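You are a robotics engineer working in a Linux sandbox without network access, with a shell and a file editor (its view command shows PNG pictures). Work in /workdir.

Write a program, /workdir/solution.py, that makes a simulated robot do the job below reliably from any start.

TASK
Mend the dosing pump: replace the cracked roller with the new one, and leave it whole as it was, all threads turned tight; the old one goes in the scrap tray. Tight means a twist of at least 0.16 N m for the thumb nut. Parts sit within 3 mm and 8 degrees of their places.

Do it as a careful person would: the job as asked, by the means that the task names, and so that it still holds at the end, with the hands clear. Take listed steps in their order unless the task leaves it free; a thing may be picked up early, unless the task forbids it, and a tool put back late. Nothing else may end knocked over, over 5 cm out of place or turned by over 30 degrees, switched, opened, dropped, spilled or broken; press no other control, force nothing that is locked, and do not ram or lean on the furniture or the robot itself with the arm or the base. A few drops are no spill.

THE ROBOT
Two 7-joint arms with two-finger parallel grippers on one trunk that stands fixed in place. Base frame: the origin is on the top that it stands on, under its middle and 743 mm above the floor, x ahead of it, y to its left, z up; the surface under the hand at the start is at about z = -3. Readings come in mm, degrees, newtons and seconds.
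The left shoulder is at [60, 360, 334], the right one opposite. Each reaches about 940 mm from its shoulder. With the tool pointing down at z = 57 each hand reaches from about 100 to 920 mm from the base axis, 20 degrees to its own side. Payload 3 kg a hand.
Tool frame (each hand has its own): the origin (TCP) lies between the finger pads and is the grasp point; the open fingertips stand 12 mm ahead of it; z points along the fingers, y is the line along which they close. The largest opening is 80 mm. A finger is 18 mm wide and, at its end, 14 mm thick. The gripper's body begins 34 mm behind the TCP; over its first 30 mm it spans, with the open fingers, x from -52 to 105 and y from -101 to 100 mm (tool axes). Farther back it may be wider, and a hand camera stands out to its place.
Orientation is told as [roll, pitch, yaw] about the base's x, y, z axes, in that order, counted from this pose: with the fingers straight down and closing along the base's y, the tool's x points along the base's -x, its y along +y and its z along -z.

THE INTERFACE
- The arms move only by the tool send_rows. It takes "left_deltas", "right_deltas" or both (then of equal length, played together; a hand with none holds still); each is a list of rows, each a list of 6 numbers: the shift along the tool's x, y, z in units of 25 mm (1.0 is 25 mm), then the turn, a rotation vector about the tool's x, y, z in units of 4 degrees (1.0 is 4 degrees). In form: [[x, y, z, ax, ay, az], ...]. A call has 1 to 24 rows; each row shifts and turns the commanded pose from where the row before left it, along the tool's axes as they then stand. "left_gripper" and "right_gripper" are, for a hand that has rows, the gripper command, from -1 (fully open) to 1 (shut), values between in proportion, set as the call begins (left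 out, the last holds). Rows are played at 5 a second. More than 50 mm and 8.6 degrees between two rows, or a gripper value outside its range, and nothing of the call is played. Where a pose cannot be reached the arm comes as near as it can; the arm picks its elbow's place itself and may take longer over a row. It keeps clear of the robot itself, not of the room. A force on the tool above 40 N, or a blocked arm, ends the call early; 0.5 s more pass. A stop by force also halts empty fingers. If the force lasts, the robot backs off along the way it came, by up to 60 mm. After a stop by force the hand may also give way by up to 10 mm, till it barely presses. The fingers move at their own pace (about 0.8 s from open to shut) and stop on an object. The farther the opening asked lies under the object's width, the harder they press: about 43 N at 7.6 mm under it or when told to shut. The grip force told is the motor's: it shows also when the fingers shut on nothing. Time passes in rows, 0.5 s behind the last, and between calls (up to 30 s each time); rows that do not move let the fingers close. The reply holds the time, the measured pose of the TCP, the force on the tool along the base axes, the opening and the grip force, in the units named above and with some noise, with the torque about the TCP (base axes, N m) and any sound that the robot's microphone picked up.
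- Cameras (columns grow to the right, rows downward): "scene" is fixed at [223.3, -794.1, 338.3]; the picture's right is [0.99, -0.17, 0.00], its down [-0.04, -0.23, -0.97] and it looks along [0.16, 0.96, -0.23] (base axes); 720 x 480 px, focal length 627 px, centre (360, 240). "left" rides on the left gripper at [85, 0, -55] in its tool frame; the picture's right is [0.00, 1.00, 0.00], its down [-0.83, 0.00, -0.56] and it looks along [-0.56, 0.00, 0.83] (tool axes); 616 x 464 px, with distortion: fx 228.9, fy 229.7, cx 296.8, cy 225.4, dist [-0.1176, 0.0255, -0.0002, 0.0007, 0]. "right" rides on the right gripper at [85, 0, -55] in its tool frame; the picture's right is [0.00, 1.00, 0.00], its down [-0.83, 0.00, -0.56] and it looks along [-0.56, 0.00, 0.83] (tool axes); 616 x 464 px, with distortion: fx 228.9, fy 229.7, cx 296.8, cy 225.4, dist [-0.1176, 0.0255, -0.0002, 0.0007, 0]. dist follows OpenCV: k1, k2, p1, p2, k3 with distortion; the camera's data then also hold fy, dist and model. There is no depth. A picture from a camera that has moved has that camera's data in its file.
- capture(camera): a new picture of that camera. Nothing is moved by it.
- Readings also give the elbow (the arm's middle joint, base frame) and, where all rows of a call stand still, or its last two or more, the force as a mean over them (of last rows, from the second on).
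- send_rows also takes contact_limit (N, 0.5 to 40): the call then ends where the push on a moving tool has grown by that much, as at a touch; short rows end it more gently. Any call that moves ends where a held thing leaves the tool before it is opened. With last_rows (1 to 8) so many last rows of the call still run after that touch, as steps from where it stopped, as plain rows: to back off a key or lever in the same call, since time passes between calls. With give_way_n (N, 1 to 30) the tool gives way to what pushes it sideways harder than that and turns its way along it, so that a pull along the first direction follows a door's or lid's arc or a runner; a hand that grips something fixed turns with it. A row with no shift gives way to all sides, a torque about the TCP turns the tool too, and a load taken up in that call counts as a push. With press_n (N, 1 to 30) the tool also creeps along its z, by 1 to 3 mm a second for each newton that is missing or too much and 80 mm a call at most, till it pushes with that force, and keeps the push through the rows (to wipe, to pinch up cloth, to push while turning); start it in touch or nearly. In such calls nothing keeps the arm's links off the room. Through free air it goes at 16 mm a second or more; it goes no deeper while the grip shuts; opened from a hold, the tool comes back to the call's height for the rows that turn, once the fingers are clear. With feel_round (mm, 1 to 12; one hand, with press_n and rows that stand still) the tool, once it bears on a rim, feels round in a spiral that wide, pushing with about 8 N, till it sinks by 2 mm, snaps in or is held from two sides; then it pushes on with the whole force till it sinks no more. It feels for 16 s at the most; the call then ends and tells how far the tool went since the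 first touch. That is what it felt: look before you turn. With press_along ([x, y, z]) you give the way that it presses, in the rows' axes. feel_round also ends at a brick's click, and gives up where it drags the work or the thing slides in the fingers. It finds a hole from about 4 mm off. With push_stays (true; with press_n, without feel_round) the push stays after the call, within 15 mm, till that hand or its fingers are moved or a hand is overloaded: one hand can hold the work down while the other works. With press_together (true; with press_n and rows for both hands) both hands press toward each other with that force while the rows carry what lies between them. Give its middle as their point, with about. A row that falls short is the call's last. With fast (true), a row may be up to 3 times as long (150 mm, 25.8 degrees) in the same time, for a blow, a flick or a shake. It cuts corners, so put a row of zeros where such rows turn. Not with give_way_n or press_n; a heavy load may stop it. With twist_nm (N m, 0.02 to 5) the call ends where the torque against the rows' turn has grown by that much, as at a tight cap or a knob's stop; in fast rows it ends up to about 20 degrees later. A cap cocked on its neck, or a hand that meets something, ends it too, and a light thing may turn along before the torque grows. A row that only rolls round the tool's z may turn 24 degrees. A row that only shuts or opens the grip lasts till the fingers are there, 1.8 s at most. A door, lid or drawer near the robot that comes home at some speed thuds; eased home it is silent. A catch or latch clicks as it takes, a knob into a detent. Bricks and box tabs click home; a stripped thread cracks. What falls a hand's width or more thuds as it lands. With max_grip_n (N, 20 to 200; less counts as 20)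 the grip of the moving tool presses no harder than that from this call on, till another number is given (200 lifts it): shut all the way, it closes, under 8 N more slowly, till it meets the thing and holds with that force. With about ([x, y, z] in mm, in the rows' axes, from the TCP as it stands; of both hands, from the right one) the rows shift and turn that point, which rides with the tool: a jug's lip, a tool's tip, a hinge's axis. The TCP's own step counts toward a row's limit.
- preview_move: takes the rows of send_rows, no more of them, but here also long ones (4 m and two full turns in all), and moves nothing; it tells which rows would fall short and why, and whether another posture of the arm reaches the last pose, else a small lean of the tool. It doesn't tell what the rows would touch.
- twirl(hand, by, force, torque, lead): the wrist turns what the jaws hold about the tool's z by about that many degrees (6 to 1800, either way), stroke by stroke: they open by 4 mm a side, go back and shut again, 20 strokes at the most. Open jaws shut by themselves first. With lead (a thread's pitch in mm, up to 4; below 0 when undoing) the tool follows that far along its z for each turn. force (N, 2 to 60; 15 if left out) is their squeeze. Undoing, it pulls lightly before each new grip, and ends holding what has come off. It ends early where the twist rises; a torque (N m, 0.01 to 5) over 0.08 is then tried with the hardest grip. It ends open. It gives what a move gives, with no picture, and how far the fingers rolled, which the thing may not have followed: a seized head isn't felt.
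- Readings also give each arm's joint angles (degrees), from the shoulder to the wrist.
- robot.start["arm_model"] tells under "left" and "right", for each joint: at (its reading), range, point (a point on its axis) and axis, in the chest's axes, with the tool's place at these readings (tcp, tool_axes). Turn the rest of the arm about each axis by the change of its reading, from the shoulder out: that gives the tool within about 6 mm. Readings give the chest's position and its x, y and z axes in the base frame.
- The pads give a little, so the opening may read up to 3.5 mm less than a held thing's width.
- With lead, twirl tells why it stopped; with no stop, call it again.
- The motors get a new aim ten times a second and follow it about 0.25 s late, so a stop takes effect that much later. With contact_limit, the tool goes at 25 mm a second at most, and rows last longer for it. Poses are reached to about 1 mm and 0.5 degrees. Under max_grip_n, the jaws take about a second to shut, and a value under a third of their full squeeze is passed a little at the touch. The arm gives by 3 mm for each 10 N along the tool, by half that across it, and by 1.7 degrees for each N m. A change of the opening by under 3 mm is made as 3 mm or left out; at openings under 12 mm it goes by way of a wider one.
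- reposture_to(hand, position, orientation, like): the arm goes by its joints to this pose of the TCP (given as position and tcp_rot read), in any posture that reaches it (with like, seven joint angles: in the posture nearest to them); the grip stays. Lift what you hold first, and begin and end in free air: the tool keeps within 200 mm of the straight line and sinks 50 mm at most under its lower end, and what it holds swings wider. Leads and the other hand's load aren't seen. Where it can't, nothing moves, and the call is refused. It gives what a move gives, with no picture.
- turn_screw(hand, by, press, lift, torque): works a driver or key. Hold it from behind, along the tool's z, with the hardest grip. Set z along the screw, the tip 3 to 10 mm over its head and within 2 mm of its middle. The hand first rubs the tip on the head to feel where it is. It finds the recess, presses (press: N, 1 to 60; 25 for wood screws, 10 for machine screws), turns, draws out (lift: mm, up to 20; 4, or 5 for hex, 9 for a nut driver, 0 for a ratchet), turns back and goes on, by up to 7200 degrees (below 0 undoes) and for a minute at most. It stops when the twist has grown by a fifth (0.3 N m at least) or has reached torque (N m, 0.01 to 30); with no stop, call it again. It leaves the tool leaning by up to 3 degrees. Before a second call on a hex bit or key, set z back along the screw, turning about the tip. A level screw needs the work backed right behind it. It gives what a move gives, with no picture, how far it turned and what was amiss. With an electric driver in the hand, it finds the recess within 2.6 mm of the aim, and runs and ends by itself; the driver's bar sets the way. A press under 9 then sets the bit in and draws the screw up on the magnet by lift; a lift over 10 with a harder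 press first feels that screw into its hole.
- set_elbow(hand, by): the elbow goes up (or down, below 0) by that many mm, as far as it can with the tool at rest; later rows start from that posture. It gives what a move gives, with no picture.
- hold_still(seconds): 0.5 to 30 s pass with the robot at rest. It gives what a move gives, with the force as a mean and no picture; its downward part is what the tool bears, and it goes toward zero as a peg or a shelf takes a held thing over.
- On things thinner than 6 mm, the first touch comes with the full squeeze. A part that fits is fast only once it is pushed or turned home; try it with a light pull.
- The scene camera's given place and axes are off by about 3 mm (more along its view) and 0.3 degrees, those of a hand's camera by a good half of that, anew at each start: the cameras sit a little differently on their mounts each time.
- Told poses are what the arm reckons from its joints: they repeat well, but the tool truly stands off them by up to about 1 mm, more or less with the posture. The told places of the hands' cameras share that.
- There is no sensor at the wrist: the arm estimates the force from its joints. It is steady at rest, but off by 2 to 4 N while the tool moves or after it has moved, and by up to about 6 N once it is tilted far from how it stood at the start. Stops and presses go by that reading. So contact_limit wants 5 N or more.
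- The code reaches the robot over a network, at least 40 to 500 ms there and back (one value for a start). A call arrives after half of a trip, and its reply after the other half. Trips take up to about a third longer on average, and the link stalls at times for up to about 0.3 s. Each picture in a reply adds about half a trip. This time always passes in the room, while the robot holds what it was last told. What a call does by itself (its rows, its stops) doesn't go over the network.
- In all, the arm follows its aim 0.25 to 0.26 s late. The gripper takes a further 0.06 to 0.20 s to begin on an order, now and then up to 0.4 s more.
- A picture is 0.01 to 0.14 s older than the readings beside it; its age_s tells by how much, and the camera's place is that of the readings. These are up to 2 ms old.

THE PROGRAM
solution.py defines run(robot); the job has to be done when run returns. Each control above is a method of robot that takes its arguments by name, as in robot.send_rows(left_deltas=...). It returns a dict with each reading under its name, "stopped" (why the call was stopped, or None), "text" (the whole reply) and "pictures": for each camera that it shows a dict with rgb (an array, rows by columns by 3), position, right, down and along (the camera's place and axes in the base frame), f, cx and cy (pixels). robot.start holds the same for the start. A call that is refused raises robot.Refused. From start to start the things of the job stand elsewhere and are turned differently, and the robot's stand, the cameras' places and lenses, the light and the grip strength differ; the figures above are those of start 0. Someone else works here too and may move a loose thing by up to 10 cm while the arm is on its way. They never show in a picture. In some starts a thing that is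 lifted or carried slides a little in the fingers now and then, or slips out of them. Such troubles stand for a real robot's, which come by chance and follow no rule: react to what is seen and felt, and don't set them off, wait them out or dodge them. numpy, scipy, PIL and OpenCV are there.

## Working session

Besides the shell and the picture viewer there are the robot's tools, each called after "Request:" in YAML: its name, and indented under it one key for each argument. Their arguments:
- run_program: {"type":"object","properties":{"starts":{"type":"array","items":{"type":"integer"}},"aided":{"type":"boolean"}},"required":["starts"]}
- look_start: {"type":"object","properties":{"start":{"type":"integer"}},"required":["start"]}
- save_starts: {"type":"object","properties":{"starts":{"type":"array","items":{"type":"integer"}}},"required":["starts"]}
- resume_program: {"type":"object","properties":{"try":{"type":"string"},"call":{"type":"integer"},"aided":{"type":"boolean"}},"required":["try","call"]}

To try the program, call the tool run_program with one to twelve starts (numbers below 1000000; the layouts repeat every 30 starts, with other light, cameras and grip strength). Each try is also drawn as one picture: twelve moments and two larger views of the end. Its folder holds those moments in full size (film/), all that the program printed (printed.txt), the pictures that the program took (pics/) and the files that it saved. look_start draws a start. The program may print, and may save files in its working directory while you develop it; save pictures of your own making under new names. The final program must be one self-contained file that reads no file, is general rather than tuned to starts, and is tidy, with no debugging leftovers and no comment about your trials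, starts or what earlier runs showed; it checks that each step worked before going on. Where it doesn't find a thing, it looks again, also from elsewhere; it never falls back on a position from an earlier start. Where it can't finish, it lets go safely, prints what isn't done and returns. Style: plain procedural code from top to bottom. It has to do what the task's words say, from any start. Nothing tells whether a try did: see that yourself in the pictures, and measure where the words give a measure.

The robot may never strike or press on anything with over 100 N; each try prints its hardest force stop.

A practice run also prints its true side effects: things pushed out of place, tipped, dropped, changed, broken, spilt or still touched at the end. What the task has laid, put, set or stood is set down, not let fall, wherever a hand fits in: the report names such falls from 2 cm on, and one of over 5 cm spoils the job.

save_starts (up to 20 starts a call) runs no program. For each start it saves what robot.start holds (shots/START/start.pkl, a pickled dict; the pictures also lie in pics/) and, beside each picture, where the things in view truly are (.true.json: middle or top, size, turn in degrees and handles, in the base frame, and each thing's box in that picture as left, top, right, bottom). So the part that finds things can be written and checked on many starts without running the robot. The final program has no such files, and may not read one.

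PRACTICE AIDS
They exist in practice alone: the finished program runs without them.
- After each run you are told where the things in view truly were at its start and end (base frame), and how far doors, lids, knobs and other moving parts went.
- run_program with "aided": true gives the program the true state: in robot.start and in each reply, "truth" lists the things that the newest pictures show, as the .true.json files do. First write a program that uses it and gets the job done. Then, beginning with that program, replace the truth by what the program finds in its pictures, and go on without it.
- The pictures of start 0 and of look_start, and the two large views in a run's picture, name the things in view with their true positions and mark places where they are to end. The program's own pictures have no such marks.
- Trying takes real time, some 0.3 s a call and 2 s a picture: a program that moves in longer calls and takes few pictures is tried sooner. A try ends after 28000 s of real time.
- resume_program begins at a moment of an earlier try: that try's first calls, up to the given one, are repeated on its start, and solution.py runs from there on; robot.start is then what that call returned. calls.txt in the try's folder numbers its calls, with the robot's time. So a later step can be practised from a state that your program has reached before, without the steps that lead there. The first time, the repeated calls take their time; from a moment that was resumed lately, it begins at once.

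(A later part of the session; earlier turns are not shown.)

```bash
cd /workdir/dev && ls && wc -l src/*.py && cat src/a_base.py
```

```text
build.py
ed.py
fit0.py
geo.py
lay.py
lg.sh
lib0.py
lib1.py
m.png
mont.py
off.py
resume.py
runs
shots
show.py
slides.py
src
sumr.py
t1.py
t10.py
t11.py
t12.py
t13.py
t14.py
t2.py
t3.py
t4.py
t5.py
t6.py
t7.py
t8.py
t9.py
  246 src/a_base.py
  314 src/b_see.py
  250 src/c_move.py
  230 src/d_hand.py
  363 src/e_job.py
   89 src/z_harness.py
 1492 total
"""Replace the cracked roller of the dosing pump.

The left arm does the job, guided by its hand camera, while the right arm is parked.
Cover, thumb nut and rotor plate come off and are laid on the table, the cracked roller
goes into the scrap tray, the new one onto its pin, and the pump is put together again.

Lengths are in mm, angles in degrees. The sizes given here are nominal: they are
multiplied by the scale that the jaws measure at the cover's knob.
"""
import contextlib
import itertools
import re
from types import SimpleNamespace

import cv2
import numpy as np
from scipy.optimize import minimize
from scipy.spatial.transform import Rotation

AXES = np.eye(3)
UP = AXES[2]
TOOL_DOWN = np.diag([-1.0, 1.0, -1.0])
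STILL = [0.0] * 6

SHOULDER = np.array([60.0, 360.0, 0.0])
CAMERA = np.array([85.0, 0.0, -55.0])   # in the tool's axes
FINGERTIP = 12.0                        # ahead of the TCP
YAW_RANGE = (-200.0, 40.0)              # what the wrist allows
PITCH_RANGE = (-30.0, 45.0)             # what the hand's body allows close to the table
BODY_ROW = 380                          # below this row a picture shows the gripper's body

BOX_TOP, RING_TOP, PIN_TOP, STUD_TOP, COVER_TOP = 49.5, 60.0, 81.0, 97.0, 110.0
PIN_CIRCLE = 18.5
THREAD_PITCH = 1.25
NUT_TORQUE = 0.25                       # N m; tight is 0.16
LEAFLET_LEAN = 61.0

SURE = dict(dark=0.4, yellow=0.4, red=0.5, brown=0.4, pale=0.6)   # the likeness from which a part counts as seen

CELL = 3.0                              # of the map of the table
MAP_X, MAP_Y = np.meshgrid(np.arange(90, 700, CELL), np.arange(-520, 580, CELL), indexing="ij")

job = SimpleNamespace()                 # all that is known about the robot and the room


class Trouble(Exception):
    """A step didn't work out."""


class OutOfReach(Trouble):
    """The arm has fallen short of a pose."""


# ---------------------------------------------------------------- geometry

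def norm(vector):
    return float(np.linalg.norm(vector))


def wrap(angle, about=0.0, period=360.0):
    return (angle - about + period / 2) % period - period / 2 + about


def heading(vector):
    return float(np.degrees(np.arctan2(vector[1], vector[0])))


def toward(angle):
    return np.array([np.cos(np.radians(angle)), np.sin(np.radians(angle)), 0.0])


def tilt_of(axis):
    return float(np.degrees(np.arccos(np.clip(axis[2], -1, 1))))


def turned(yaw, pitch=0.0):
    return Rotation.from_euler("ZY", [yaw, pitch], degrees=True).as_matrix()


def tool_axes(yaw, pitch):
    """A positive pitch raises the camera's side of the hand."""
    return turned(yaw, pitch) @ TOOL_DOWN


def at_height(point, z):
    return np.array([point[0], point[1], z], float)


def ramp(values, zero, one):
    return np.clip((values - zero) / (one - zero), 0, 1)


def blur(image, sigma):
    return cv2.GaussianBlur(image, (0, 0), sigma)


# ---------------------------------------------------------------- the parts

def disc(radius, low, high, shade=1.0, end_shade=None, at=(0, 0)):
    """A round piece of a part, with the shades that it has in the part's colour map."""
    angles = np.linspace(0, 2 * np.pi, 36, endpoint=False)
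    return prism(radius * np.c_[np.cos(angles), np.sin(angles)] + at, low, high, shade, end_shade)


def prism(outline, low, high, shade=1.0, end_shade=None):
    corners = np.c_[np.tile(outline, (2, 1)), np.repeat([low, high], len(outline))]
    return corners, shade, shade if end_shade is None else end_shade


def make_part(name, colour, pieces, body, width, tip, seat_height):
    """The origin of a part is the middle of the cylinder that it is gripped by.

    pieces: how it looks, from the bottom up. body: the cylinders (radius, low, high) that it fills.
    width: the opening that the jaws read on it. tip: where the fingertips stand along its axis.
    seat_height: of its origin over the table when it is fitted.
    """
    return SimpleNamespace(name=name, colour=colour, pieces=pieces, body=body, width=width, tip=tip,
                           seat_height=seat_height, foot=-body[0][1], radius=max(body)[0],
                           p=None, R=AXES, grip_yaw=0.0, fitted=False, seat=None, seat_yaw=0.0, seat_grip_yaw=0.0)


def make_roller(name, colour, side_shade):
    pieces = [disc(3.4, -11, -11, 0), disc(10, -11, 11, side_shade, 1), disc(3.4, 11, 11, 0)]
    return make_part(name, colour, pieces, [(10, -11, 11)], 18.4, 0.0, 64.0)


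def make_parts():
    arms = []
    for angle in (0, 120, 240):
        along, across = PIN_CIRCLE * toward(angle)[:2], 5.3 * toward(angle + 90)[:2]
        arms += [prism([across, -across, along - across, along + across], -7.5, -3.5),
                 disc(7.3, -7.5, -3.3, at=along), disc(3.3, -3.3, -3.3, 0, at=along)]
    job.cover = make_part("cover", "dark", [disc(45, -13, -13, -0.3), disc(10, -12, -6), disc(14.15, -6, 6)],
                          [(45, -72.5, -12), (14.5, -12, 6)], 27.9, -10.5, 122.0)
    job.nut = make_part("thumb nut", "yellow", [disc(6.5, -7.5, -2.3), disc(14.3, -2.3, 7.5)],
                        [(6.5, -7.5, -2.3), (14.5, -2.3, 7.5)], 27.9, -5.5, 95.5)
    job.plate = make_part("rotor plate", "red", arms + [disc(11, -7.5, 6.5)],
                          [(26, -7.5, -3), (11, -3, 7.5)], 20.5, -1.1, 82.5)
    job.old = make_roller("cracked roller", "brown", 1.0)
    job.new = make_roller("new roller", "pale", 0.65)
    job.parts = [job.cover, job.nut, job.plate, job.old, job.new]


def height(nominal):
    return job.table + nominal * job.scale


def lowest(part, R):
    """How far the part reaches under its origin in the attitude R."""
    upright = R[2, 2]
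    return job.scale * max(radius * np.sqrt(max(0, 1 - upright ** 2)) - min(low * upright, high * upright)
                           for radius, low, high in part.body)


# ---------------------------------------------------------------- room to move

def block(middle, R, half):
    """An obstacle: a box by its three half sizes, or a cylinder by its radius and half height."""
    return np.asarray(middle, float), R, np.asarray(half, float)


def standing(place, yaw, half, top):
    return block(at_height(place, (job.table + top) / 2), turned(yaw), [*half, (top - job.table) / 2])


def part_blocks(part):
    return [block(part.p + part.R[:, 2] * job.scale * (low + high) / 2, part.R,
                  job.scale * np.array([radius, (high - low) / 2])) for radius, low, high in part.body]


def pump_blocks():
    if job.pump is None:
        return []
    s, yaw = job.scale, job.pump_yaw
    return [standing(job.pump, yaw, [58 * s, 73 * s], height(BOX_TOP)),
            standing(job.pump, yaw, [59 * s, 88 * s], height(4)),
            standing(job.pump + 64 * s * toward(yaw), yaw, [9, 18], height(BOX_TOP)),
            standing(job.pump, yaw, [42 * s], height(RING_TOP)),
            standing(job.pump, yaw, [29 * s], height(PIN_TOP)),
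            standing(job.pump, yaw, [5], height(STUD_TOP))]


def tray_blocks():
    walls = []
    for side in range(4):
        yaw, half = job.tray.yaw + 90 * side, np.roll(job.tray.half, side)
        walls.append(standing(job.tray.p + (half[0] - 3) * toward(yaw), yaw, [5, half[1] + 2], height(28)))
    return walls


def obstacles(but=None):
    blocks = pump_blocks() + job.leaflet + (tray_blocks() if job.tray else [])
    for part in job.parts:
        if part.p is not None and part is not but and part is not job.held:
            blocks += part_blocks(part)
    return blocks


def gap(points, blocks):
    """The least distance from the points to the blocks; negative inside."""
    least = np.inf
    for middle, R, half in blocks:
        local = np.abs((np.atleast_2d(points) - middle) @ R)
        if len(half) == 2:
            local = np.c_[np.hypot(local[:, 0], local[:, 1]), local[:, 2]]
        local = local - half
        least = min(least, (np.linalg.norm(np.maximum(local, 0), axis=1) + np.minimum(local.max(1), 0)).min())
    return least


def finger_boxes(opening):
    inner = opening / 2
    return [((-9, 9), (side * inner, side * (inner + thick)), span) for side in (-1, 1)
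            for thick, span in ((14, (-9, FINGERTIP)), (21, (-17, -9)), (27, (-36, -17)))]


def hand_points(opening):
    """Points on the skin of the hand and wrist, in the tool's axes."""
    boxes = finger_boxes(opening) + [((-23, 23), (-101, 101), (-55, -35)), ((-33, 33), (-101, 101), (-112, -55)),
                                     ((-52, -25), (-15, 15), (-85, -47)), ((33, 106), (-14, 14), (-90, -54)),
                                     ((-46, 46), (-46, 46), (-240, -112))]
    points = []
    for spans in boxes:
        step = 12 if spans[2][1] > -55 else 25
        grid = np.stack(np.meshgrid(*[np.linspace(a, b, int(abs(b - a) / step) + 2) for a, b in spans]), -1)
        skin = np.ones(grid.shape[:3], bool)
        skin[1:-1, 1:-1, 1:-1] = False
        points.append(grid[skin])
    return np.vstack(points)


def held_points():
    """Points on the rims of the part in the hand, in the tool's axes."""
    rims = np.vstack([disc(*cylinder)[0][::2] for cylinder in job.held.body])
    return job.scale * rims @ job.hold.R.T + job.hold.p


def placed(points, pose):
    p, yaw, pitch = pose
    return points @ tool_axes(yaw, pitch).T + p


def in_sight(eye, point, margin=0.0):
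    return gap(np.linspace(point, eye, 60), pump_blocks() + job.leaflet) > margin
```

```bash
cd /workdir/dev && cat src/c_move.py
```

```text
# ---------------------------------------------------------------- moving the arm

def measured(hand="left"):
    R = Rotation.from_euler("xyz", job.reply[hand + "_tcp_rot"], degrees=True).as_matrix() @ TOOL_DOWN
    return np.array(job.reply[hand + "_position"], float), R


def rebase():
    """Goes on from the measured pose instead of the commanded one."""
    job.p, job.R = measured()
    yaw, job.pitch, _ = Rotation.from_matrix(job.R @ TOOL_DOWN).as_euler("ZYX", degrees=True)
    job.yaw = wrap(yaw, job.reply["left_joint angles"][6] + heading(job.p - SHOULDER))


def take_in(reply):
    """Keeps track of the hand and of the part in it. Returns why the call was stopped, if it was."""
    job.reply, stopped, part = reply, reply["stopped"] or "", job.held
    short = "out of reach" in reply["text"]
    if stopped or short:
        rebase()
    if part:
        p, R = measured()
        part.p, part.R = p + R @ job.hold.p, R @ job.hold.R
        if "left the tool" in stopped or reply["left_width"] < 0.6 * part.width:
            job.held, part.p = None, at_height(part.p, support_at(part.p) + part.foot)
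            raise Trouble(f"the {part.name} has slipped out of the fingers")
    if short:
        raise OutOfReach("the arm falls short of its aim")
    return stopped


def route(start, end, step, turn=7.5):
    """Poses (p, yaw, pitch) from start to end, on a line that bends round the shoulder."""
    ends = []
    for p, yaw, pitch in (start, end):
        ends.append(np.array([norm((p - SHOULDER)[:2]), heading(p - SHOULDER), p[2], yaw, pitch]))
    change = ends[1] - ends[0]
    length = norm([change[0], max(ends[0][0], ends[1][0]) * np.radians(change[1]), change[2]])
    count = int(max(1, np.ceil(length / step), np.ceil(norm(change[3:]) / turn)))
    return [(at_height(SHOULDER + radius * toward(bearing), z), yaw, pitch)
            for radius, bearing, z, yaw, pitch in np.linspace(*ends, count + 1)]


def rows_through(p, R, poses):
    rows = []
    for next_p, yaw, pitch in poses:
        next_R = tool_axes(yaw, pitch)
        turn = Rotation.from_matrix(R.T @ next_R).as_rotvec(degrees=True)
        rows.append(np.r_[R.T @ (next_p - p) / 25, turn / 4].tolist())
        p, R = next_p, next_R
    return rows


def play(poses, **options):
    for first in range(0, len(poses), 24):
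        some = poses[first:first + 24]
        rows = rows_through(job.p, job.R, some)
        job.p, job.yaw, job.pitch = some[-1]
        job.R = tool_axes(job.yaw, job.pitch)
        stopped = take_in(job.robot.send_rows(left_deltas=rows, **options))
        if stopped:
            return stopped
    return ""


def move(p, yaw=None, pitch=None, step=30.0, **options):
    """Moves in a line. Returns why it was stopped, if it was."""
    end = (p, job.yaw if yaw is None else yaw, job.pitch if pitch is None else pitch)
    return play(route((job.p, job.yaw, job.pitch), end, step)[1:], **options)


def move_freely(p, yaw=None, pitch=None, step=30.0):
    if move(p, yaw, pitch, step):
        raise Trouble("the arm has met something on its way")


def settle(p, yaw, pitch):
    """Moves to a pose nearby and corrects what the arm has missed it by."""
    move_freely(p, yaw, pitch, 12)
    for _ in range(3):
        here, R = measured()
        if norm((here - p)[:2]) < 0.4 and abs(here[2] - p[2]) < 0.8 and norm(R - tool_axes(yaw, pitch)) < 0.015:
            break
        if norm(here - p) > 5:
            raise Trouble("the arm is held off its aim")
        rebase()
        move_freely(p, yaw, pitch)


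def carried_points():
    points = hand_points(job.reply["left_width"])
    return np.vstack([points, held_points()]) if job.held else points


def clear_height(poses, z, margin):
    """The least height of the TCP, from z upward, at which the hand has room in all these poses."""
    points, blocks = carried_points(), obstacles()
    cloud = np.vstack([placed(points, (at_height(p, 0), yaw, pitch)) for p, yaw, pitch in poses])
    z = max(z, job.table + margin - cloud[:, 2].min())
    while gap(cloud + z * UP, blocks) < margin:
        z += 6
    return z


def way_to(pose, step, turn):
    """Up, across and down to the pose, over all that is in the way."""
    here, (p, yaw, pitch) = (job.p, job.yaw, job.pitch), pose
    z = clear_height(route(here, pose, 15), max(job.p[2], p[2]), 12)
    corners = [here, (at_height(job.p, z), job.yaw, job.pitch), (at_height(p, z), yaw, pitch), pose]
    return [route(a, b, step, turn)[1:] for a, b in zip(corners, corners[1:])
            if norm(a[0] - b[0]) + abs(a[1] - b[1]) + abs(a[2] - b[2]) > 0.01]


def follow(legs):
    for leg in legs:
        if play(leg):
            raise Trouble("the arm has met something on its way")


def straighten_arm():
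    """The arm's spare joint drifts as it moves about. This untwists it, high over the table."""
    follow(way_to((np.array([330.0, 30.0, 350.0]), 0, 0), 35, 7.5))
    take_in(job.robot.reposture_to(hand="left", position=job.p.tolist(), orientation=[0, 0, 0],
                                   like=[50, -10, 0, 130, 0, 60, 50]))
    rebase()


def travel(p, yaw, pitch):
    if abs(job.reply["left_joint angles"][2]) > 40 and not job.held:
        straighten_arm()
    follow(way_to((p, yaw, pitch), 22 if job.held else 35, 7.5))


def reachable(*poses):
    """Whether the arm reaches the poses, one after the other."""
    way = sum(way_to(poses[0], 70, 25), [])[-20:] + list(poses)
    text = job.robot.preview_move(left_deltas=rows_through(job.p, job.R, way))["text"]
    short = re.search(r"fall short: row ([^(]*)", text)
    return not short or max(map(int, re.findall(r"\d+", short.group(1)))) <= len(way) - len(poses)


def feel_down(z, expected, limit=6.0):
    """Lowers the hand toward z till it touches. A stop well above the expected height has to repeat to count."""
    for _ in range(2):
        if not move(at_height(job.p, z), step=2, contact_limit=limit):
            return False
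        if job.p[2] < expected + 2:
            break
        limit += 2
    return True


def press(newtons, rows=8):
    """Pushes along the tool with that force."""
    take_in(job.robot.send_rows(left_deltas=[STILL] * rows, press_n=newtons))
    rebase()


def set_jaws(opening):
    take_in(job.robot.send_rows(left_deltas=[STILL], left_gripper=1 - opening / 40))


def opening_for(part):
    return part.width * job.scale + 14


def let_go():
    part, job.held = job.held, None
    set_jaws(opening_for(part))


def park_right_arm():
    p, R = measured("right")
    lifted, aside = p + 60 * UP, np.array([350.0, -560.0, 520.0])
    way = np.vstack([np.linspace(p, lifted, 3)[1:], np.linspace(lifted, aside, 22)[1:]])
    job.reply = job.robot.send_rows(right_deltas=rows_through(p, R, [(point, 0, 0) for point in way]))


# ---------------------------------------------------------------- looking

def look():
    picture = job.robot.capture(camera="left")["pictures"]["left"]
    if job.white is None:
        learn_colours(picture)
    return make_view(picture, measured()[1], job.reply["left_width"])


def stance(place):
    """A yaw and pitch in which the arm can hold the camera over that place."""
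    lean = np.clip((420 - norm((place - SHOULDER)[:2])) / 180, 0, 1)
    return lean * np.clip(heading(place - SHOULDER), -60, 60), lean * 30


def look_from(eye, yaw, pitch):
    """A picture with the camera as near to that place as there is room and reach for."""
    p = eye - tool_axes(yaw, pitch) @ CAMERA
    with contextlib.suppress(OutOfReach):
        travel(at_height(p, clear_height([(p, yaw, pitch)], p[2], 15)), yaw, pitch)
    return look()


def look_closely(point, distance=130.0):
    """Two pictures from the sides and one from straight above."""
    yaw, pitch = stance(point)
    above = point + distance * UP
    eyes = [above + 65 * toward(yaw + side) for side in (90, -90, 0, 45, -45)]
    eyes.sort(key=lambda eye: not in_sight(eye, point + 0.15 * (eye - point), 10))
    return [look_from(eye, yaw, pitch) for eye in eyes[:2] + [above]]


def look_over_table(wider=False):
    """Pictures of the whole work area from high above."""
    places = [(400, 200), (520, 50), (400, -100), (290, 30)]
    if wider:
        places = [(330, 380), (540, 330), (580, 0), (520, -250), (330, -230)]
    views = []
    for place in places:
        travel(at_height(place, 345), 0, 20)
        views.append(look())
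    return views


def pin_down(part, point):
    """Looks at a point from close by and, if the part is there, notes its pose. Tells whether it is."""
    views = look_closely(point)
    support = max(support_at(point), point[2] - max(part.foot, part.radius) - 3)
    p, R, likes = exact_pose(part, views, point, support, 14)
    if np.median(likes) < SURE[part.colour] or likes[-1] < 0.7 * SURE[part.colour]:
        return False
    if tilt_of(R[:, 2]) < 7:
        R = turned(heading(R[:, 0]))
        resting = support_at(p) + part.foot * job.scale
        p = at_height(p, resting) if abs(p[2] - resting) < 2.5 else p
    part.p, part.R = p, R
    return True


def locate(part):
    """Finds a loose part: first where it was last, then round about, then all over the table."""
    if part.p is not None and pin_down(part, part.p):
        return
    last, part.p = part.p, None
    for attempt in range(0 if last is not None else 1, 3):
        views = look_closely(at_height(last, job.table), 290) if attempt == 0 else look_over_table(attempt == 2)
        for point in sightings(part, views)[:3]:
            if pin_down(part, point):
                return
    raise Trouble(f"the {part.name} is nowhere to be seen")
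```

```bash
cd /workdir/dev && cat src/d_hand.py
```

```text
# ---------------------------------------------------------------- picking up and setting down

def over_seat(part):
    return part.seat is not None and norm((part.p - part.seat)[:2]) < 3 and tilt_of(part.R[:, 2]) < 7


def in_yaw_range(yaw, period=360.0):
    """The yaws within the wrist's range that are the same as this one."""
    return np.arange(wrap(yaw, YAW_RANGE[0] + period / 2, period), YAW_RANGE[1], period)


def grip_pose(part, axis, yaw, pitch, aside=0.0):
    """Where the TCP stands to grip the part, whose upper end lies toward axis, that far off the pads' middle."""
    across, _, ahead = tool_axes(yaw, pitch).T
    slant = norm(np.cross(axis, ahead))
    past_middle = -part.tip * job.scale * (1 - slant) + 7 * slant
    p = part.p + 3 * slant * axis + (past_middle - FINGERTIP) * ahead + aside * across
    corner = FINGERTIP * -ahead[2] + 9 * norm(ahead[:2])
    return at_height(p, max(p[2], part.p[2] - lowest(part, part.R) + corner + 1.5)), yaw, pitch


def backed_off(pose, distance):
    p, yaw, pitch = pose
    return p - distance * tool_axes(yaw, pitch)[:, 2], yaw, pitch


def grip_choices(part):
    """(cost, axis, yaw, pitch): the ways to grip the part; those along its axis cost least."""
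    axis, choices = part.R[:, 2], []
    tilt = tilt_of(axis)
    if tilt < 30:
        yaws = in_yaw_range(heading(part.R[:, 0]), 60) if part is job.plate else in_yaw_range(part.grip_yaw, 15)
        choices += [(3 * tilt + 3 * abs(pitch) + abs(yaw - part.grip_yaw) / 10, axis, yaw, pitch)
                    for yaw in yaws for pitch in (0, -15, 15, 30, 40)]
    if tilt >= 7:
        for end in [axis, -axis] if tilt > 60 and len(part.body) == 1 else [axis]:
            for turn, limit in ((0, PITCH_RANGE[1]), (180, PITCH_RANGE[0])):
                for yaw, share in itertools.product(in_yaw_range(heading(end) + turn), (1, 0.67, 0.33, 0)):
                    pitch = share * np.clip(limit, -tilt, tilt)
                    choices.append((tilt - abs(pitch) + abs(yaw) / 20, end, yaw, pitch))
    return choices


def choose_grip(part):
    """The best grip that has room and is within reach, as (axis, pose)."""
    if over_seat(part):
        return UP, grip_pose(part, UP, part.seat_grip_yaw, 0)
    points, blocks, ranked = hand_points(opening_for(part)), obstacles(but=part), []
    for (cost, axis, yaw, pitch), aside in itertools.product(grip_choices(part), (0, -4, 4)):
        pose = grip_pose(part, axis, yaw, pitch, aside)
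        room = gap(np.vstack([placed(points, pose), placed(points, backed_off(pose, 42))]), blocks)
        cost += 200 * sum(abs(yaw - bad[1]) + abs(pitch - bad[2]) < 25 and norm(pose[0] - bad[0]) < 20
                          for bad in job.failed_grips)
        if room > 0:
            ranked.append((cost + 8 * abs(aside) + 3 * max(0, 10 - room) + 30 * max(0, 3 - room), axis, pose))
    for _, axis, pose in sorted(ranked, key=lambda choice: choice[0]):
        if reachable(backed_off(pose, 42), pose):
            return axis, pose
    raise Trouble(f"there is no room to grip the {part.name}")


def still_there(part):
    """A last look before the fingers go down round the part."""
    view = look()
    if not in_sight(eye_of(view), part.p, 0.5 * min(part.radius, 14)):
        return True
    p = triangulate(part, [view], part.p, part.R, 8)
    p, _, likes = refine(part, [view], p, part.R, AXES[:2])
    return norm(p - part.p) < 3.5 and likes[0] > 0.6 * SURE[part.colour]


def note_hold(part):
    """Notes how the part sits in the closed fingers, which have centred and squared it."""
    p, R = measured()
    attitude = R.T @ part.R
    square = Rotation.align_vectors([attitude[:, 2] * [1, 0, 1]], [attitude[:, 2]])[0].as_matrix()
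    job.held, part.fitted = part, False
    job.hold = SimpleNamespace(p=R.T @ (part.p - p) * [1, 0, 1], R=square @ attitude, pitch=job.pitch, bias=0)
    part.p, part.R = p + R @ job.hold.p, R @ job.hold.R


def pick_up(part):
    """Grips the part and lifts it clear. Tells whether it was still where it had been seen."""
    set_jaws(opening_for(part))
    axis, pose = choose_grip(part)
    if axis @ part.R[:, 2] < 0:
        part.R = part.R @ TOOL_DOWN
    travel(*backed_off(pose, 42))
    settle(*backed_off(pose, 34))
    if not part.fitted and not still_there(part):
        return False
    job.failed_grips.append(pose)
    if move(pose[0], step=4, contact_limit=7) and norm(job.p - pose[0]) > 2:
        raise Trouble(f"the fingers have met something on the way to the {part.name}")
    settle(*pose)
    set_jaws(0)
    if abs(job.reply["left_width"] - part.width * job.scale) > 3:
        set_jaws(opening_for(part))
        part.fitted = False
        raise Trouble(f"the fingers have missed the {part.name}")
    job.failed_grips.pop()
    note_hold(part)
    part.grip_yaw = pose[1]
    lift_clear()
    return True


def lift_clear():
    """Draws the part straight up, slowly at first: it may sit tight on a pin or in its seat."""
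    start = job.p
    if in_sight(eye_of(view := look()), job.held.p, 8):
        job.hold.bias = seen_in_hand(view)
    move_freely(start + 12 * UP, step=2)
    move_freely(start + 32 * UP, step=5)


def upright_pitch():
    """The pitch of the tool at which the part in the hand stands upright."""
    return float(np.degrees(np.arctan2(job.hold.R[0, 2], -job.hold.R[2, 2])))


def seen_in_hand(view):
    """How much deeper the picture shows the held part along the tool than it is thought to sit, and how tilted."""
    part, R = job.held, measured()[1]
    start = max((part.p + shift * R[:, 2] for shift in range(-4, 13)), key=lambda p: likeness(part, view, p, part.R))
    p, attitude, _ = refine(part, [view], start, part.R, R.T[1:], [R[:, 1]])
    return np.array([(p - part.p) @ R[:, 2], Rotation.from_matrix(attitude @ part.R.T).as_rotvec(degrees=True) @ R[:, 1]])


def hold_has_changed():
    """Looks whether the part has slid in the fingers, and if so notes how it sits now."""
    shift, turn = seen_in_hand(look()) - job.hold.bias
    if abs(shift) > 1.8:
        job.hold.p = job.hold.p + shift * UP
    if abs(turn) > 9:
        job.hold.R = turned(0, turn) @ job.hold.R
    take_in(job.reply)
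    return abs(shift) > 1.8 or abs(turn) > 9


def held_squarely():
    depth = FINGERTIP + job.held.tip * job.scale
    return abs(upright_pitch()) < 4 and abs(job.hold.p[0]) < 2 and -2.5 < job.hold.p[2] - depth < 5.5


def pose_for(point, yaw, pitch):
    """The pose of the tool that brings the origin of the held part to that point."""
    return point - tool_axes(yaw, pitch) @ job.hold.p, yaw, pitch


def resting_pose(place, support, yaw, pitch):
    return pose_for(at_height(place, support + lowest(job.held, tool_axes(yaw, pitch) @ job.hold.R)), yaw, pitch)


def set_down(pose):
    """Lowers the held part till it touches, and lets go."""
    p, yaw, pitch = pose
    travel(p + 15 * UP, yaw, pitch)
    if not feel_down(p[2] - 10, p[2]) or job.p[2] > p[2] + 10:
        raise Trouble(f"the {job.held.name} doesn't come to rest where it should")
    part = job.held
    let_go()
    if tilt_of(part.R[:, 2]) < 35:
        part.R = turned(heading(part.R[:, 0]))
    move_freely(*backed_off((job.p, yaw, pitch), 25), step=12)


def free_places(part):
    """Places on the bare table, near the pump but out of the way of the other things, the best first."""
    bare = cv2.distanceTransform((job.taken < 0.5).astype(np.uint8), cv2.DIST_L2, 5) * CELL
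    reach = np.hypot(MAP_X - SHOULDER[0], MAP_Y - SHOULDER[1])
    cost = np.hypot(MAP_X - job.pump[0], MAP_Y - job.pump[1]) + np.maximum(0, 370 - reach)
    others = [(other.p, other is job.cover) for other in job.parts
              if other is not part and other.p is not None and not other.fitted]
    for p, tall in others + [(job.tray.p, False)]:
        apart = 170 if tall or part is job.cover else 90
        cost += 3 * np.maximum(0, apart - np.hypot(MAP_X - p[0], MAP_Y - p[1]))
    cost += np.maximum(0, MAP_X - job.pump[0])
    usable = (bare > part.radius + 20) & (reach > 320) & (reach < 700) & (MAP_X > 190)
    return [place for place, value in peaks(np.where(usable, -cost, -np.inf), 150, 14) if value > -np.inf]


def lay_aside():
    """Sets the held part down on the table: upright if the wrist can right it, else as it lay."""
    part, wanted = job.held, upright_pitch()
    pitch = np.clip(wanted, *PITCH_RANGE)
    later = [0]
    if abs(wanted - pitch) > 31:
        pitch, later = job.hold.pitch, [PITCH_RANGE[1]]
    hand, blocks = hand_points(opening_for(part)), obstacles()
    yaws = sorted(in_yaw_range(part.grip_yaw, 30), key=lambda yaw: abs(yaw - part.grip_yaw) + abs(yaw + 40))[:6]
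    for place, yaw in itertools.product(free_places(part), yaws):
        pose = resting_pose(place, job.table, yaw, pitch)
        cloud = [placed(hand, (pose[0], yaw, lean)) for lean in [pitch] + later] + [placed(held_points(), pose)]
        if gap(np.vstack(cloud), blocks) > 15 and reachable((pose[0] + 15 * UP, yaw, pitch), pose):
            part.grip_yaw = yaw
            return set_down(pose)
    raise Trouble(f"there is no room to set the {part.name} down")


def fetch(part):
    """Ends with the loose part in the hand, held any way round."""
    for _ in range(4):
        if not part.fitted:
            locate(part)
            if norm(part.p - job.tray.p) < 130:
                look_at_tray()
        if pick_up(part):
            return
    raise Trouble(f"the {part.name} doesn't stay where it was seen")


def bring_over_seat(part, entry):
    """Ends with the part held squarely, with its foot just over the nominal height entry above its seat."""
    for _ in range(8):
        if job.held is None:
            fetch(part)
        while held_squarely():
            yaw = part.seat_grip_yaw
            if part in (job.cover, job.plate):
                yaw = wrap(part.seat_yaw + job.yaw - heading(part.R[:, 0]), np.mean(YAW_RANGE))
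                yaw = min(in_yaw_range(yaw, 120), key=lambda other: abs(other - yaw))
            point = at_height(part.seat, height(entry + part.foot))
            travel(*pose_for(point + 12 * UP, yaw, upright_pitch()))
            if not hold_has_changed():
                return settle(*pose_for(point + 3 * UP, yaw, upright_pitch()))
        lay_aside()
    raise Trouble(f"the {part.name} can't be held squarely")
```

```bash
cd /workdir/dev && cat src/e_job.py
```

```text
# ---------------------------------------------------------------- the steps of the job

def survey():
    """Finds the pump, the leaflet, the scrap tray and, roughly, the new roller."""
    views = []
    for wider in (False, True):
        views += look_over_table(wider)
        map_table(views)
        if find_pump(views) and find_tray(views):
            job.table = job.cover.p[2] - job.cover.seat_height
            find_leaflet()
            job.new.p = next(iter(sightings(job.new, views)), None)
            return
    raise Trouble("the pump or the scrap tray is nowhere to be seen")


def sight_knob(views):
    """Finds the knob and, from pictures with the hand turned differently, how far the camera is off sideways."""
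    cover, rows, values = job.cover, [], []
    job.camera_error = np.zeros(3)
    for view in views:
        ray = line_of_sight(cover, view, cover.p, AXES, 12)
        if ray is None:
            raise Trouble("the cover's knob isn't in the picture")
        across = AXES - np.outer(ray, ray)
        rows.append(across @ np.c_[AXES, -view["tool"][:, :2]])
        values.append(across @ eye_of(view))
    rough = np.linalg.lstsq(np.vstack(rows), np.concatenate(values), rcond=None)[0]

    def score(u):
        job.camera_error, job.scale = np.r_[rough[3:] + u[3:5], 0], 1 + 0.025 * u[5]
        return np.mean([likeness(cover, view, rough[:3] + u[:3], AXES) for view in views])

    best = climb(score, 6)
    if score(best) < SURE["dark"] or norm(job.camera_error) > 9:
        raise Trouble("the cover's knob can't be made out")
    cover.p = rough[:3] + best[:3]


def measure_pump():
    """Finds the pump's axis by sight, its height by touch and its scale with the jaws."""
    cover = job.cover
    set_jaws(50)
    views = [look_from(cover.p + 130 * UP, 0, 0)]
    for yaw in (-160, 0):
        travel(cover.p + 42 * UP, yaw, 0)
        views.append(look())
    sight_knob(views)
    touch = cover.p + (FINGERTIP + (COVER_TOP - cover.seat_height) * job.scale) * UP
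    settle(touch + 12 * UP, 0, 0)
    if not feel_down(touch[2] - 10, touch[2] + 3) or abs(job.p[2] - touch[2]) > 9:
        raise Trouble("the fingers don't find the top of the cover")
    top = job.p[2] - FINGERTIP
    settle(at_height(cover.p, job.p[2] + 1.5), 0, 0)
    set_jaws(0)
    scale = (job.reply["left_width"] + 0.035 * job.reply["left_gripper_force"]) / 29.3
    set_jaws(opening_for(cover))
    if abs(scale - job.scale) > 0.06:
        raise Trouble("the knob isn't as wide as it looks")
    job.scale, job.table, job.pump = scale, top - COVER_TOP * scale, at_height(cover.p, 0)
    job.camera_error[2] = cover.p[2] - height(cover.seat_height)
    note_seat(cover, job.pump, 0, 0)


def note_seat(part, place, yaw, grip_yaw):
    part.seat, part.seat_yaw = at_height(place, height(part.seat_height)), yaw
    part.p, part.R, part.fitted = part.seat, turned(yaw), True
    part.seat_grip_yaw = part.grip_yaw = grip_yaw


def take_off(part):
    """Takes a part off the pump and lays it on the table."""
    if job.held is None:
        if not part.fitted:
            locate(part)
            if support_at(part.p) == job.table:
                return
        fetch(part)
    lay_aside()


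def take_cover_off():
    take_off(job.cover)


def sight_on_axis(part, views, turns=()):
    """The pose of a part that sits on the pump's axis, if the pictures show it there."""
    start = at_height(job.pump, height(part.seat_height))
    R = max((turned(yaw) for yaw in (range(0, 120, 10) if part is job.plate else [0])),
            key=lambda R: sum(likeness(part, view, start, R) for view in views))
    p, R, likes = refine(part, views, triangulate(part, views, start, R, 6), R, AXES, turns)
    if np.median(likes) < SURE[part.colour] or norm((p - start)[:2]) > 2.5:
        raise Trouble(f"the {part.name} isn't to be seen on the pump")
    return p, R


def twirl(**options):
    job.reply = job.robot.twirl(hand="left", **options)
    rebase()
    return job.reply["stopped"] or ""


def nut_rise():
    """Looks how far the nut between the open fingers stands over its seat."""
    view, nut = look(), job.nut
    guess = max((nut.seat + rise * UP for rise in range(-2, 13)), key=lambda p: likeness(nut, view, p, AXES))
    p, _, likes = refine(nut, [view], guess, AXES, [UP, view["tool"][:, 1]])
    if likes[0] < SURE["yellow"] or norm((p - nut.seat)[:2]) > 2.5:
        nut.fitted = False
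        raise Trouble("the thumb nut has left the stud")
    nut.p = at_height(nut.seat, p[2])
    return proud_by(nut)


def reach_for_nut():
    pose = grip_pose(job.nut, UP, job.nut.seat_grip_yaw, 0)
    if norm(job.p - pose[0]) < 8:
        return settle(pose[0], job.yaw, 0)
    set_jaws(opening_for(job.nut))
    travel(*backed_off(pose, 22))
    settle(*backed_off(pose, 16))
    if move(pose[0], step=3, contact_limit=7) and norm(job.p - pose[0]) > 2:
        raise Trouble("the fingers have met something on the way to the thumb nut")
    settle(*pose)


def unscrew_nut():
    """Turns the nut off the stud and ends holding it."""
    nut = job.nut
    for _ in range(9):
        reach_for_nut()
        if "come off" in twirl(by=-1500, force=30, torque=1.0, lead=-THREAD_PITCH):
            nut.p = at_height(measured()[0], job.p[2] - FINGERTIP - nut.tip * job.scale)
            note_hold(nut)
            return lift_clear()
        nut_rise()
    raise Trouble("the thumb nut doesn't come off")


def take_nut_off():
    nut = job.nut
    if nut.seat is None:
        p, _ = sight_on_axis(nut, look_closely(at_height(job.pump, height(nut.seat_height))))
        job.pump = at_height((job.pump + p) / 2, 0)
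        note_seat(nut, job.pump, 0, 0)
    if nut.fitted:
        unscrew_nut()
    take_off(nut)


def take_plate_off():
    plate = job.plate
    if plate.seat is None:
        p, R = sight_on_axis(plate, look_closely(at_height(job.pump, height(plate.seat_height))), [UP])
        yaw = heading(R[:, 0])
        note_seat(plate, p, yaw, wrap(yaw, -45, 120))
        job.pins = [at_height(p + PIN_CIRCLE * job.scale * toward(yaw + turn), height(job.old.seat_height))
                    for turn in (0, 120, 240)]
    take_off(plate)


def find_cracked_roller():
    """The cracked roller is the discoloured one."""
    views = look_closely(at_height(job.pump, height(job.old.seat_height)))
    face = job.scale * disc(7, 11, 11)[0][None]
    stains = [np.mean([np.median(sample(view, "warmth", pin + face) - 0.3 * sample(view, "light", pin + face))
                       for view in views]) for pin in job.pins]
    if max(stains) - np.median(stains) < 0.15:
        raise Trouble("the cracked roller can't be told from the others")
    pin = job.pins[np.argmax(stains)]
    yaw = wrap(heading(job.pump - pin), -60, 180)
    note_seat(job.old, pin, 0, yaw)
    job.new.seat, job.new.seat_grip_yaw = job.old.seat, yaw


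def look_at_tray():
    """Finds the tray again from close by, as it may have been moved."""
    for _ in range(4):
        last = job.tray.p
        if not find_tray([look_from(at_height(last, height(190)) - [45, 0, 0], 0, 0)]):
            find_tray(look_over_table())
        elif norm(job.tray.p - last) < 10:
            return
    raise Trouble("the scrap tray is nowhere to be seen")


def in_tray(part):
    inside = np.abs(turned(job.tray.yaw).T @ (part.p - job.tray.p))[:2] < job.tray.half - 5
    return inside.all() and part.p[2] < height(24)


def lower_into_tray():
    hand, blocks = hand_points(opening_for(job.old)), obstacles()
    nearer = toward(heading(job.pump - job.tray.p))
    for pitch, shift, yaw in itertools.product((0, -15, 15, -28), (0, 15), (0, -45, -90, 30, -135, -180)):
        pose = resting_pose(job.tray.p + shift * nearer, height(4), yaw, pitch)
        if gap(placed(hand, pose), blocks) > 5 and reachable((pose[0] + 15 * UP, yaw, pitch), pose):
            return set_down(pose)
    raise Trouble("the hand can't get into the scrap tray")


def scrap_cracked_roller():
    old = job.old
    for _ in range(4):
        if job.held is None and not old.fitted:
            locate(old)
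            look_at_tray()
            if in_tray(old):
                return
        if job.held is None:
            fetch(old)
        look_at_tray()
        lower_into_tray()
    raise Trouble("the cracked roller isn't in the scrap tray")


def proud_by(part):
    """How far the part in the hand still stands over its seat."""
    return part.p[2] - part.seat[2]


def lower_to(part, proud):
    """Lowers the held part till it stands that far over its seat, or touches."""
    z = job.p[2] - proud_by(part) + proud
    feel_down(z, max(z, job.p[2] - proud_by(part)), 9)


def feed_on(part, proud, enough):
    """Lowers the held part toward its seat. Where it lands on an edge above enough, it tries round about."""
    start, yaw, pitch = job.p, job.yaw, job.pitch
    for radius, way in [(0, 0), (1.5, 0), (1.5, 180), (1.5, 90), (1.5, 270)] + [(3, way) for way in range(30, 360, 60)]:
        settle(start + radius * toward(way), yaw, pitch)
        lower_to(part, proud)
        if proud_by(part) < enough:
            return
        move_freely(at_height(job.p, start[2]), step=4)
    raise Trouble(f"the {part.name} doesn't find the way onto its seat")


def push_home(part, newtons):
    press(newtons, rows=10)
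    if proud_by(part) > 2.5:
        raise Trouble(f"the {part.name} doesn't go onto its seat")
    let_go()
    check_seated(part)


def check_seated(part):
    """Looks whether the part that was let go sits at its place."""
    part.p, part.R = part.seat, turned(part.seat_yaw)
    views = look_closely(part.seat)
    p, _, likes = refine(part, views, triangulate(part, views, part.p, part.R, 5), part.R, AXES)
    if norm(p - part.seat) > 3 or np.median(likes) < 0.7 * SURE[part.colour]:
        raise Trouble(f"the {part.name} doesn't sit at its place")
    part.fitted = True


def fit_new_roller():
    """On its pin, the roller's foot is tilted inward so that it passes the tube instead of landing on it."""
    new = job.new
    bring_over_seat(new, PIN_TOP)
    yaw, pitch = job.yaw, job.pitch
    feed_on(new, 11, 18)
    inward = np.sign(toward(yaw) @ (job.pump - new.seat))
    move(*pose_for(new.p, yaw, pitch - 5 * inward), contact_limit=15)
    lower_to(new, 2.5)
    move(*pose_for(new.p, yaw, pitch - inward), contact_limit=15)
    push_home(new, 12)


def refit_plate():
    plate = job.plate
    bring_over_seat(plate, STUD_TOP)
    yaw = job.yaw
    feed_on(plate, -3, 10)
    for turn in (3, -3, 6, -6):
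        if proud_by(plate) > 2.5:
            move(job.p + 2 * UP, yaw + turn, contact_limit=15)
            lower_to(plate, -3)
    push_home(plate, 15)


def screw_nut_on():
    nut = job.nut
    if not nut.fitted:
        bring_over_seat(nut, STUD_TOP)
        if not feel_down(job.p[2] - 12, job.p[2] - 3, 8):
            raise Trouble("the thumb nut doesn't meet the stud")
        job.held, nut.fitted = None, True
    for calls in range(8):
        if job.reply["left_width"] > nut.width * job.scale + 5:
            reach_for_nut()
        stopped = twirl(by=1800, force=15, torque=NUT_TORQUE, lead=THREAD_PITCH)
        rise = nut_rise()
        if "torque asked" in stopped and rise < 2:
            return check_seated(nut)
        if calls > 0 and rise > 7.5:
            nut.fitted = False
            raise Trouble("the thumb nut doesn't take the thread")
    raise Trouble("the thumb nut doesn't come tight")


def refit_cover():
    cover = job.cover
    bring_over_seat(cover, RING_TOP)
    feed_on(cover, -2, 4.5)
    press(30, rows=12)
    if "snap" not in job.reply["text"] and proud_by(cover) > 0.7:
        raise Trouble("the cover doesn't snap home")
    let_go()
    check_seated(cover)


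def draw_back():
    """Frees the hand after a step has gone wrong."""
    rebase()
    move(job.p + 30 * UP, step=5)
    if job.held:
        lay_aside()


def carry_out(step):
    """Tries a step till it works. Tells whether it did."""
    for _ in range(6):
        try:
            if job.tangled:
                draw_back()
                job.tangled = False
            step()
            return True
        except (Trouble, job.robot.Refused) as trouble:
            print(f"Trying again: {trouble}.")
            job.tangled = True
    return False


def retire():
    """Takes the hand away from the work."""
    move_freely(at_height(job.p, max(job.p[2], job.table + 240)))


def run(robot):
    job.__dict__.update(robot=robot, reply=robot.start, yaw=0.0, held=None, tangled=False, failed_grips=[],
                        white=None, camera_error=np.zeros(3), scale=1.0, table=0.0,
                        pump=None, pins=[], leaflet=[], tray=None)
    make_parts()
    park_right_arm()
    rebase()
    steps = [("finding the things on the table", survey),
             ("measuring the pump", measure_pump),
             ("taking the cover off", take_cover_off),
             ("taking the thumb nut off", take_nut_off),
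             ("taking the rotor plate off", take_plate_off),
             ("finding the cracked roller", find_cracked_roller),
             ("putting the cracked roller in the scrap tray", scrap_cracked_roller),
             ("fitting the new roller", fit_new_roller),
             ("putting the rotor plate back", refit_plate),
             ("screwing the thumb nut tight", screw_nut_on),
             ("putting the cover back", refit_cover)]
    while steps and carry_out(steps[0][1]):
        steps.pop(0)
    carry_out(retire)
    print("Not done: " + ", ".join(task for task, _ in steps) + "." if steps else "The pump is mended.")
```

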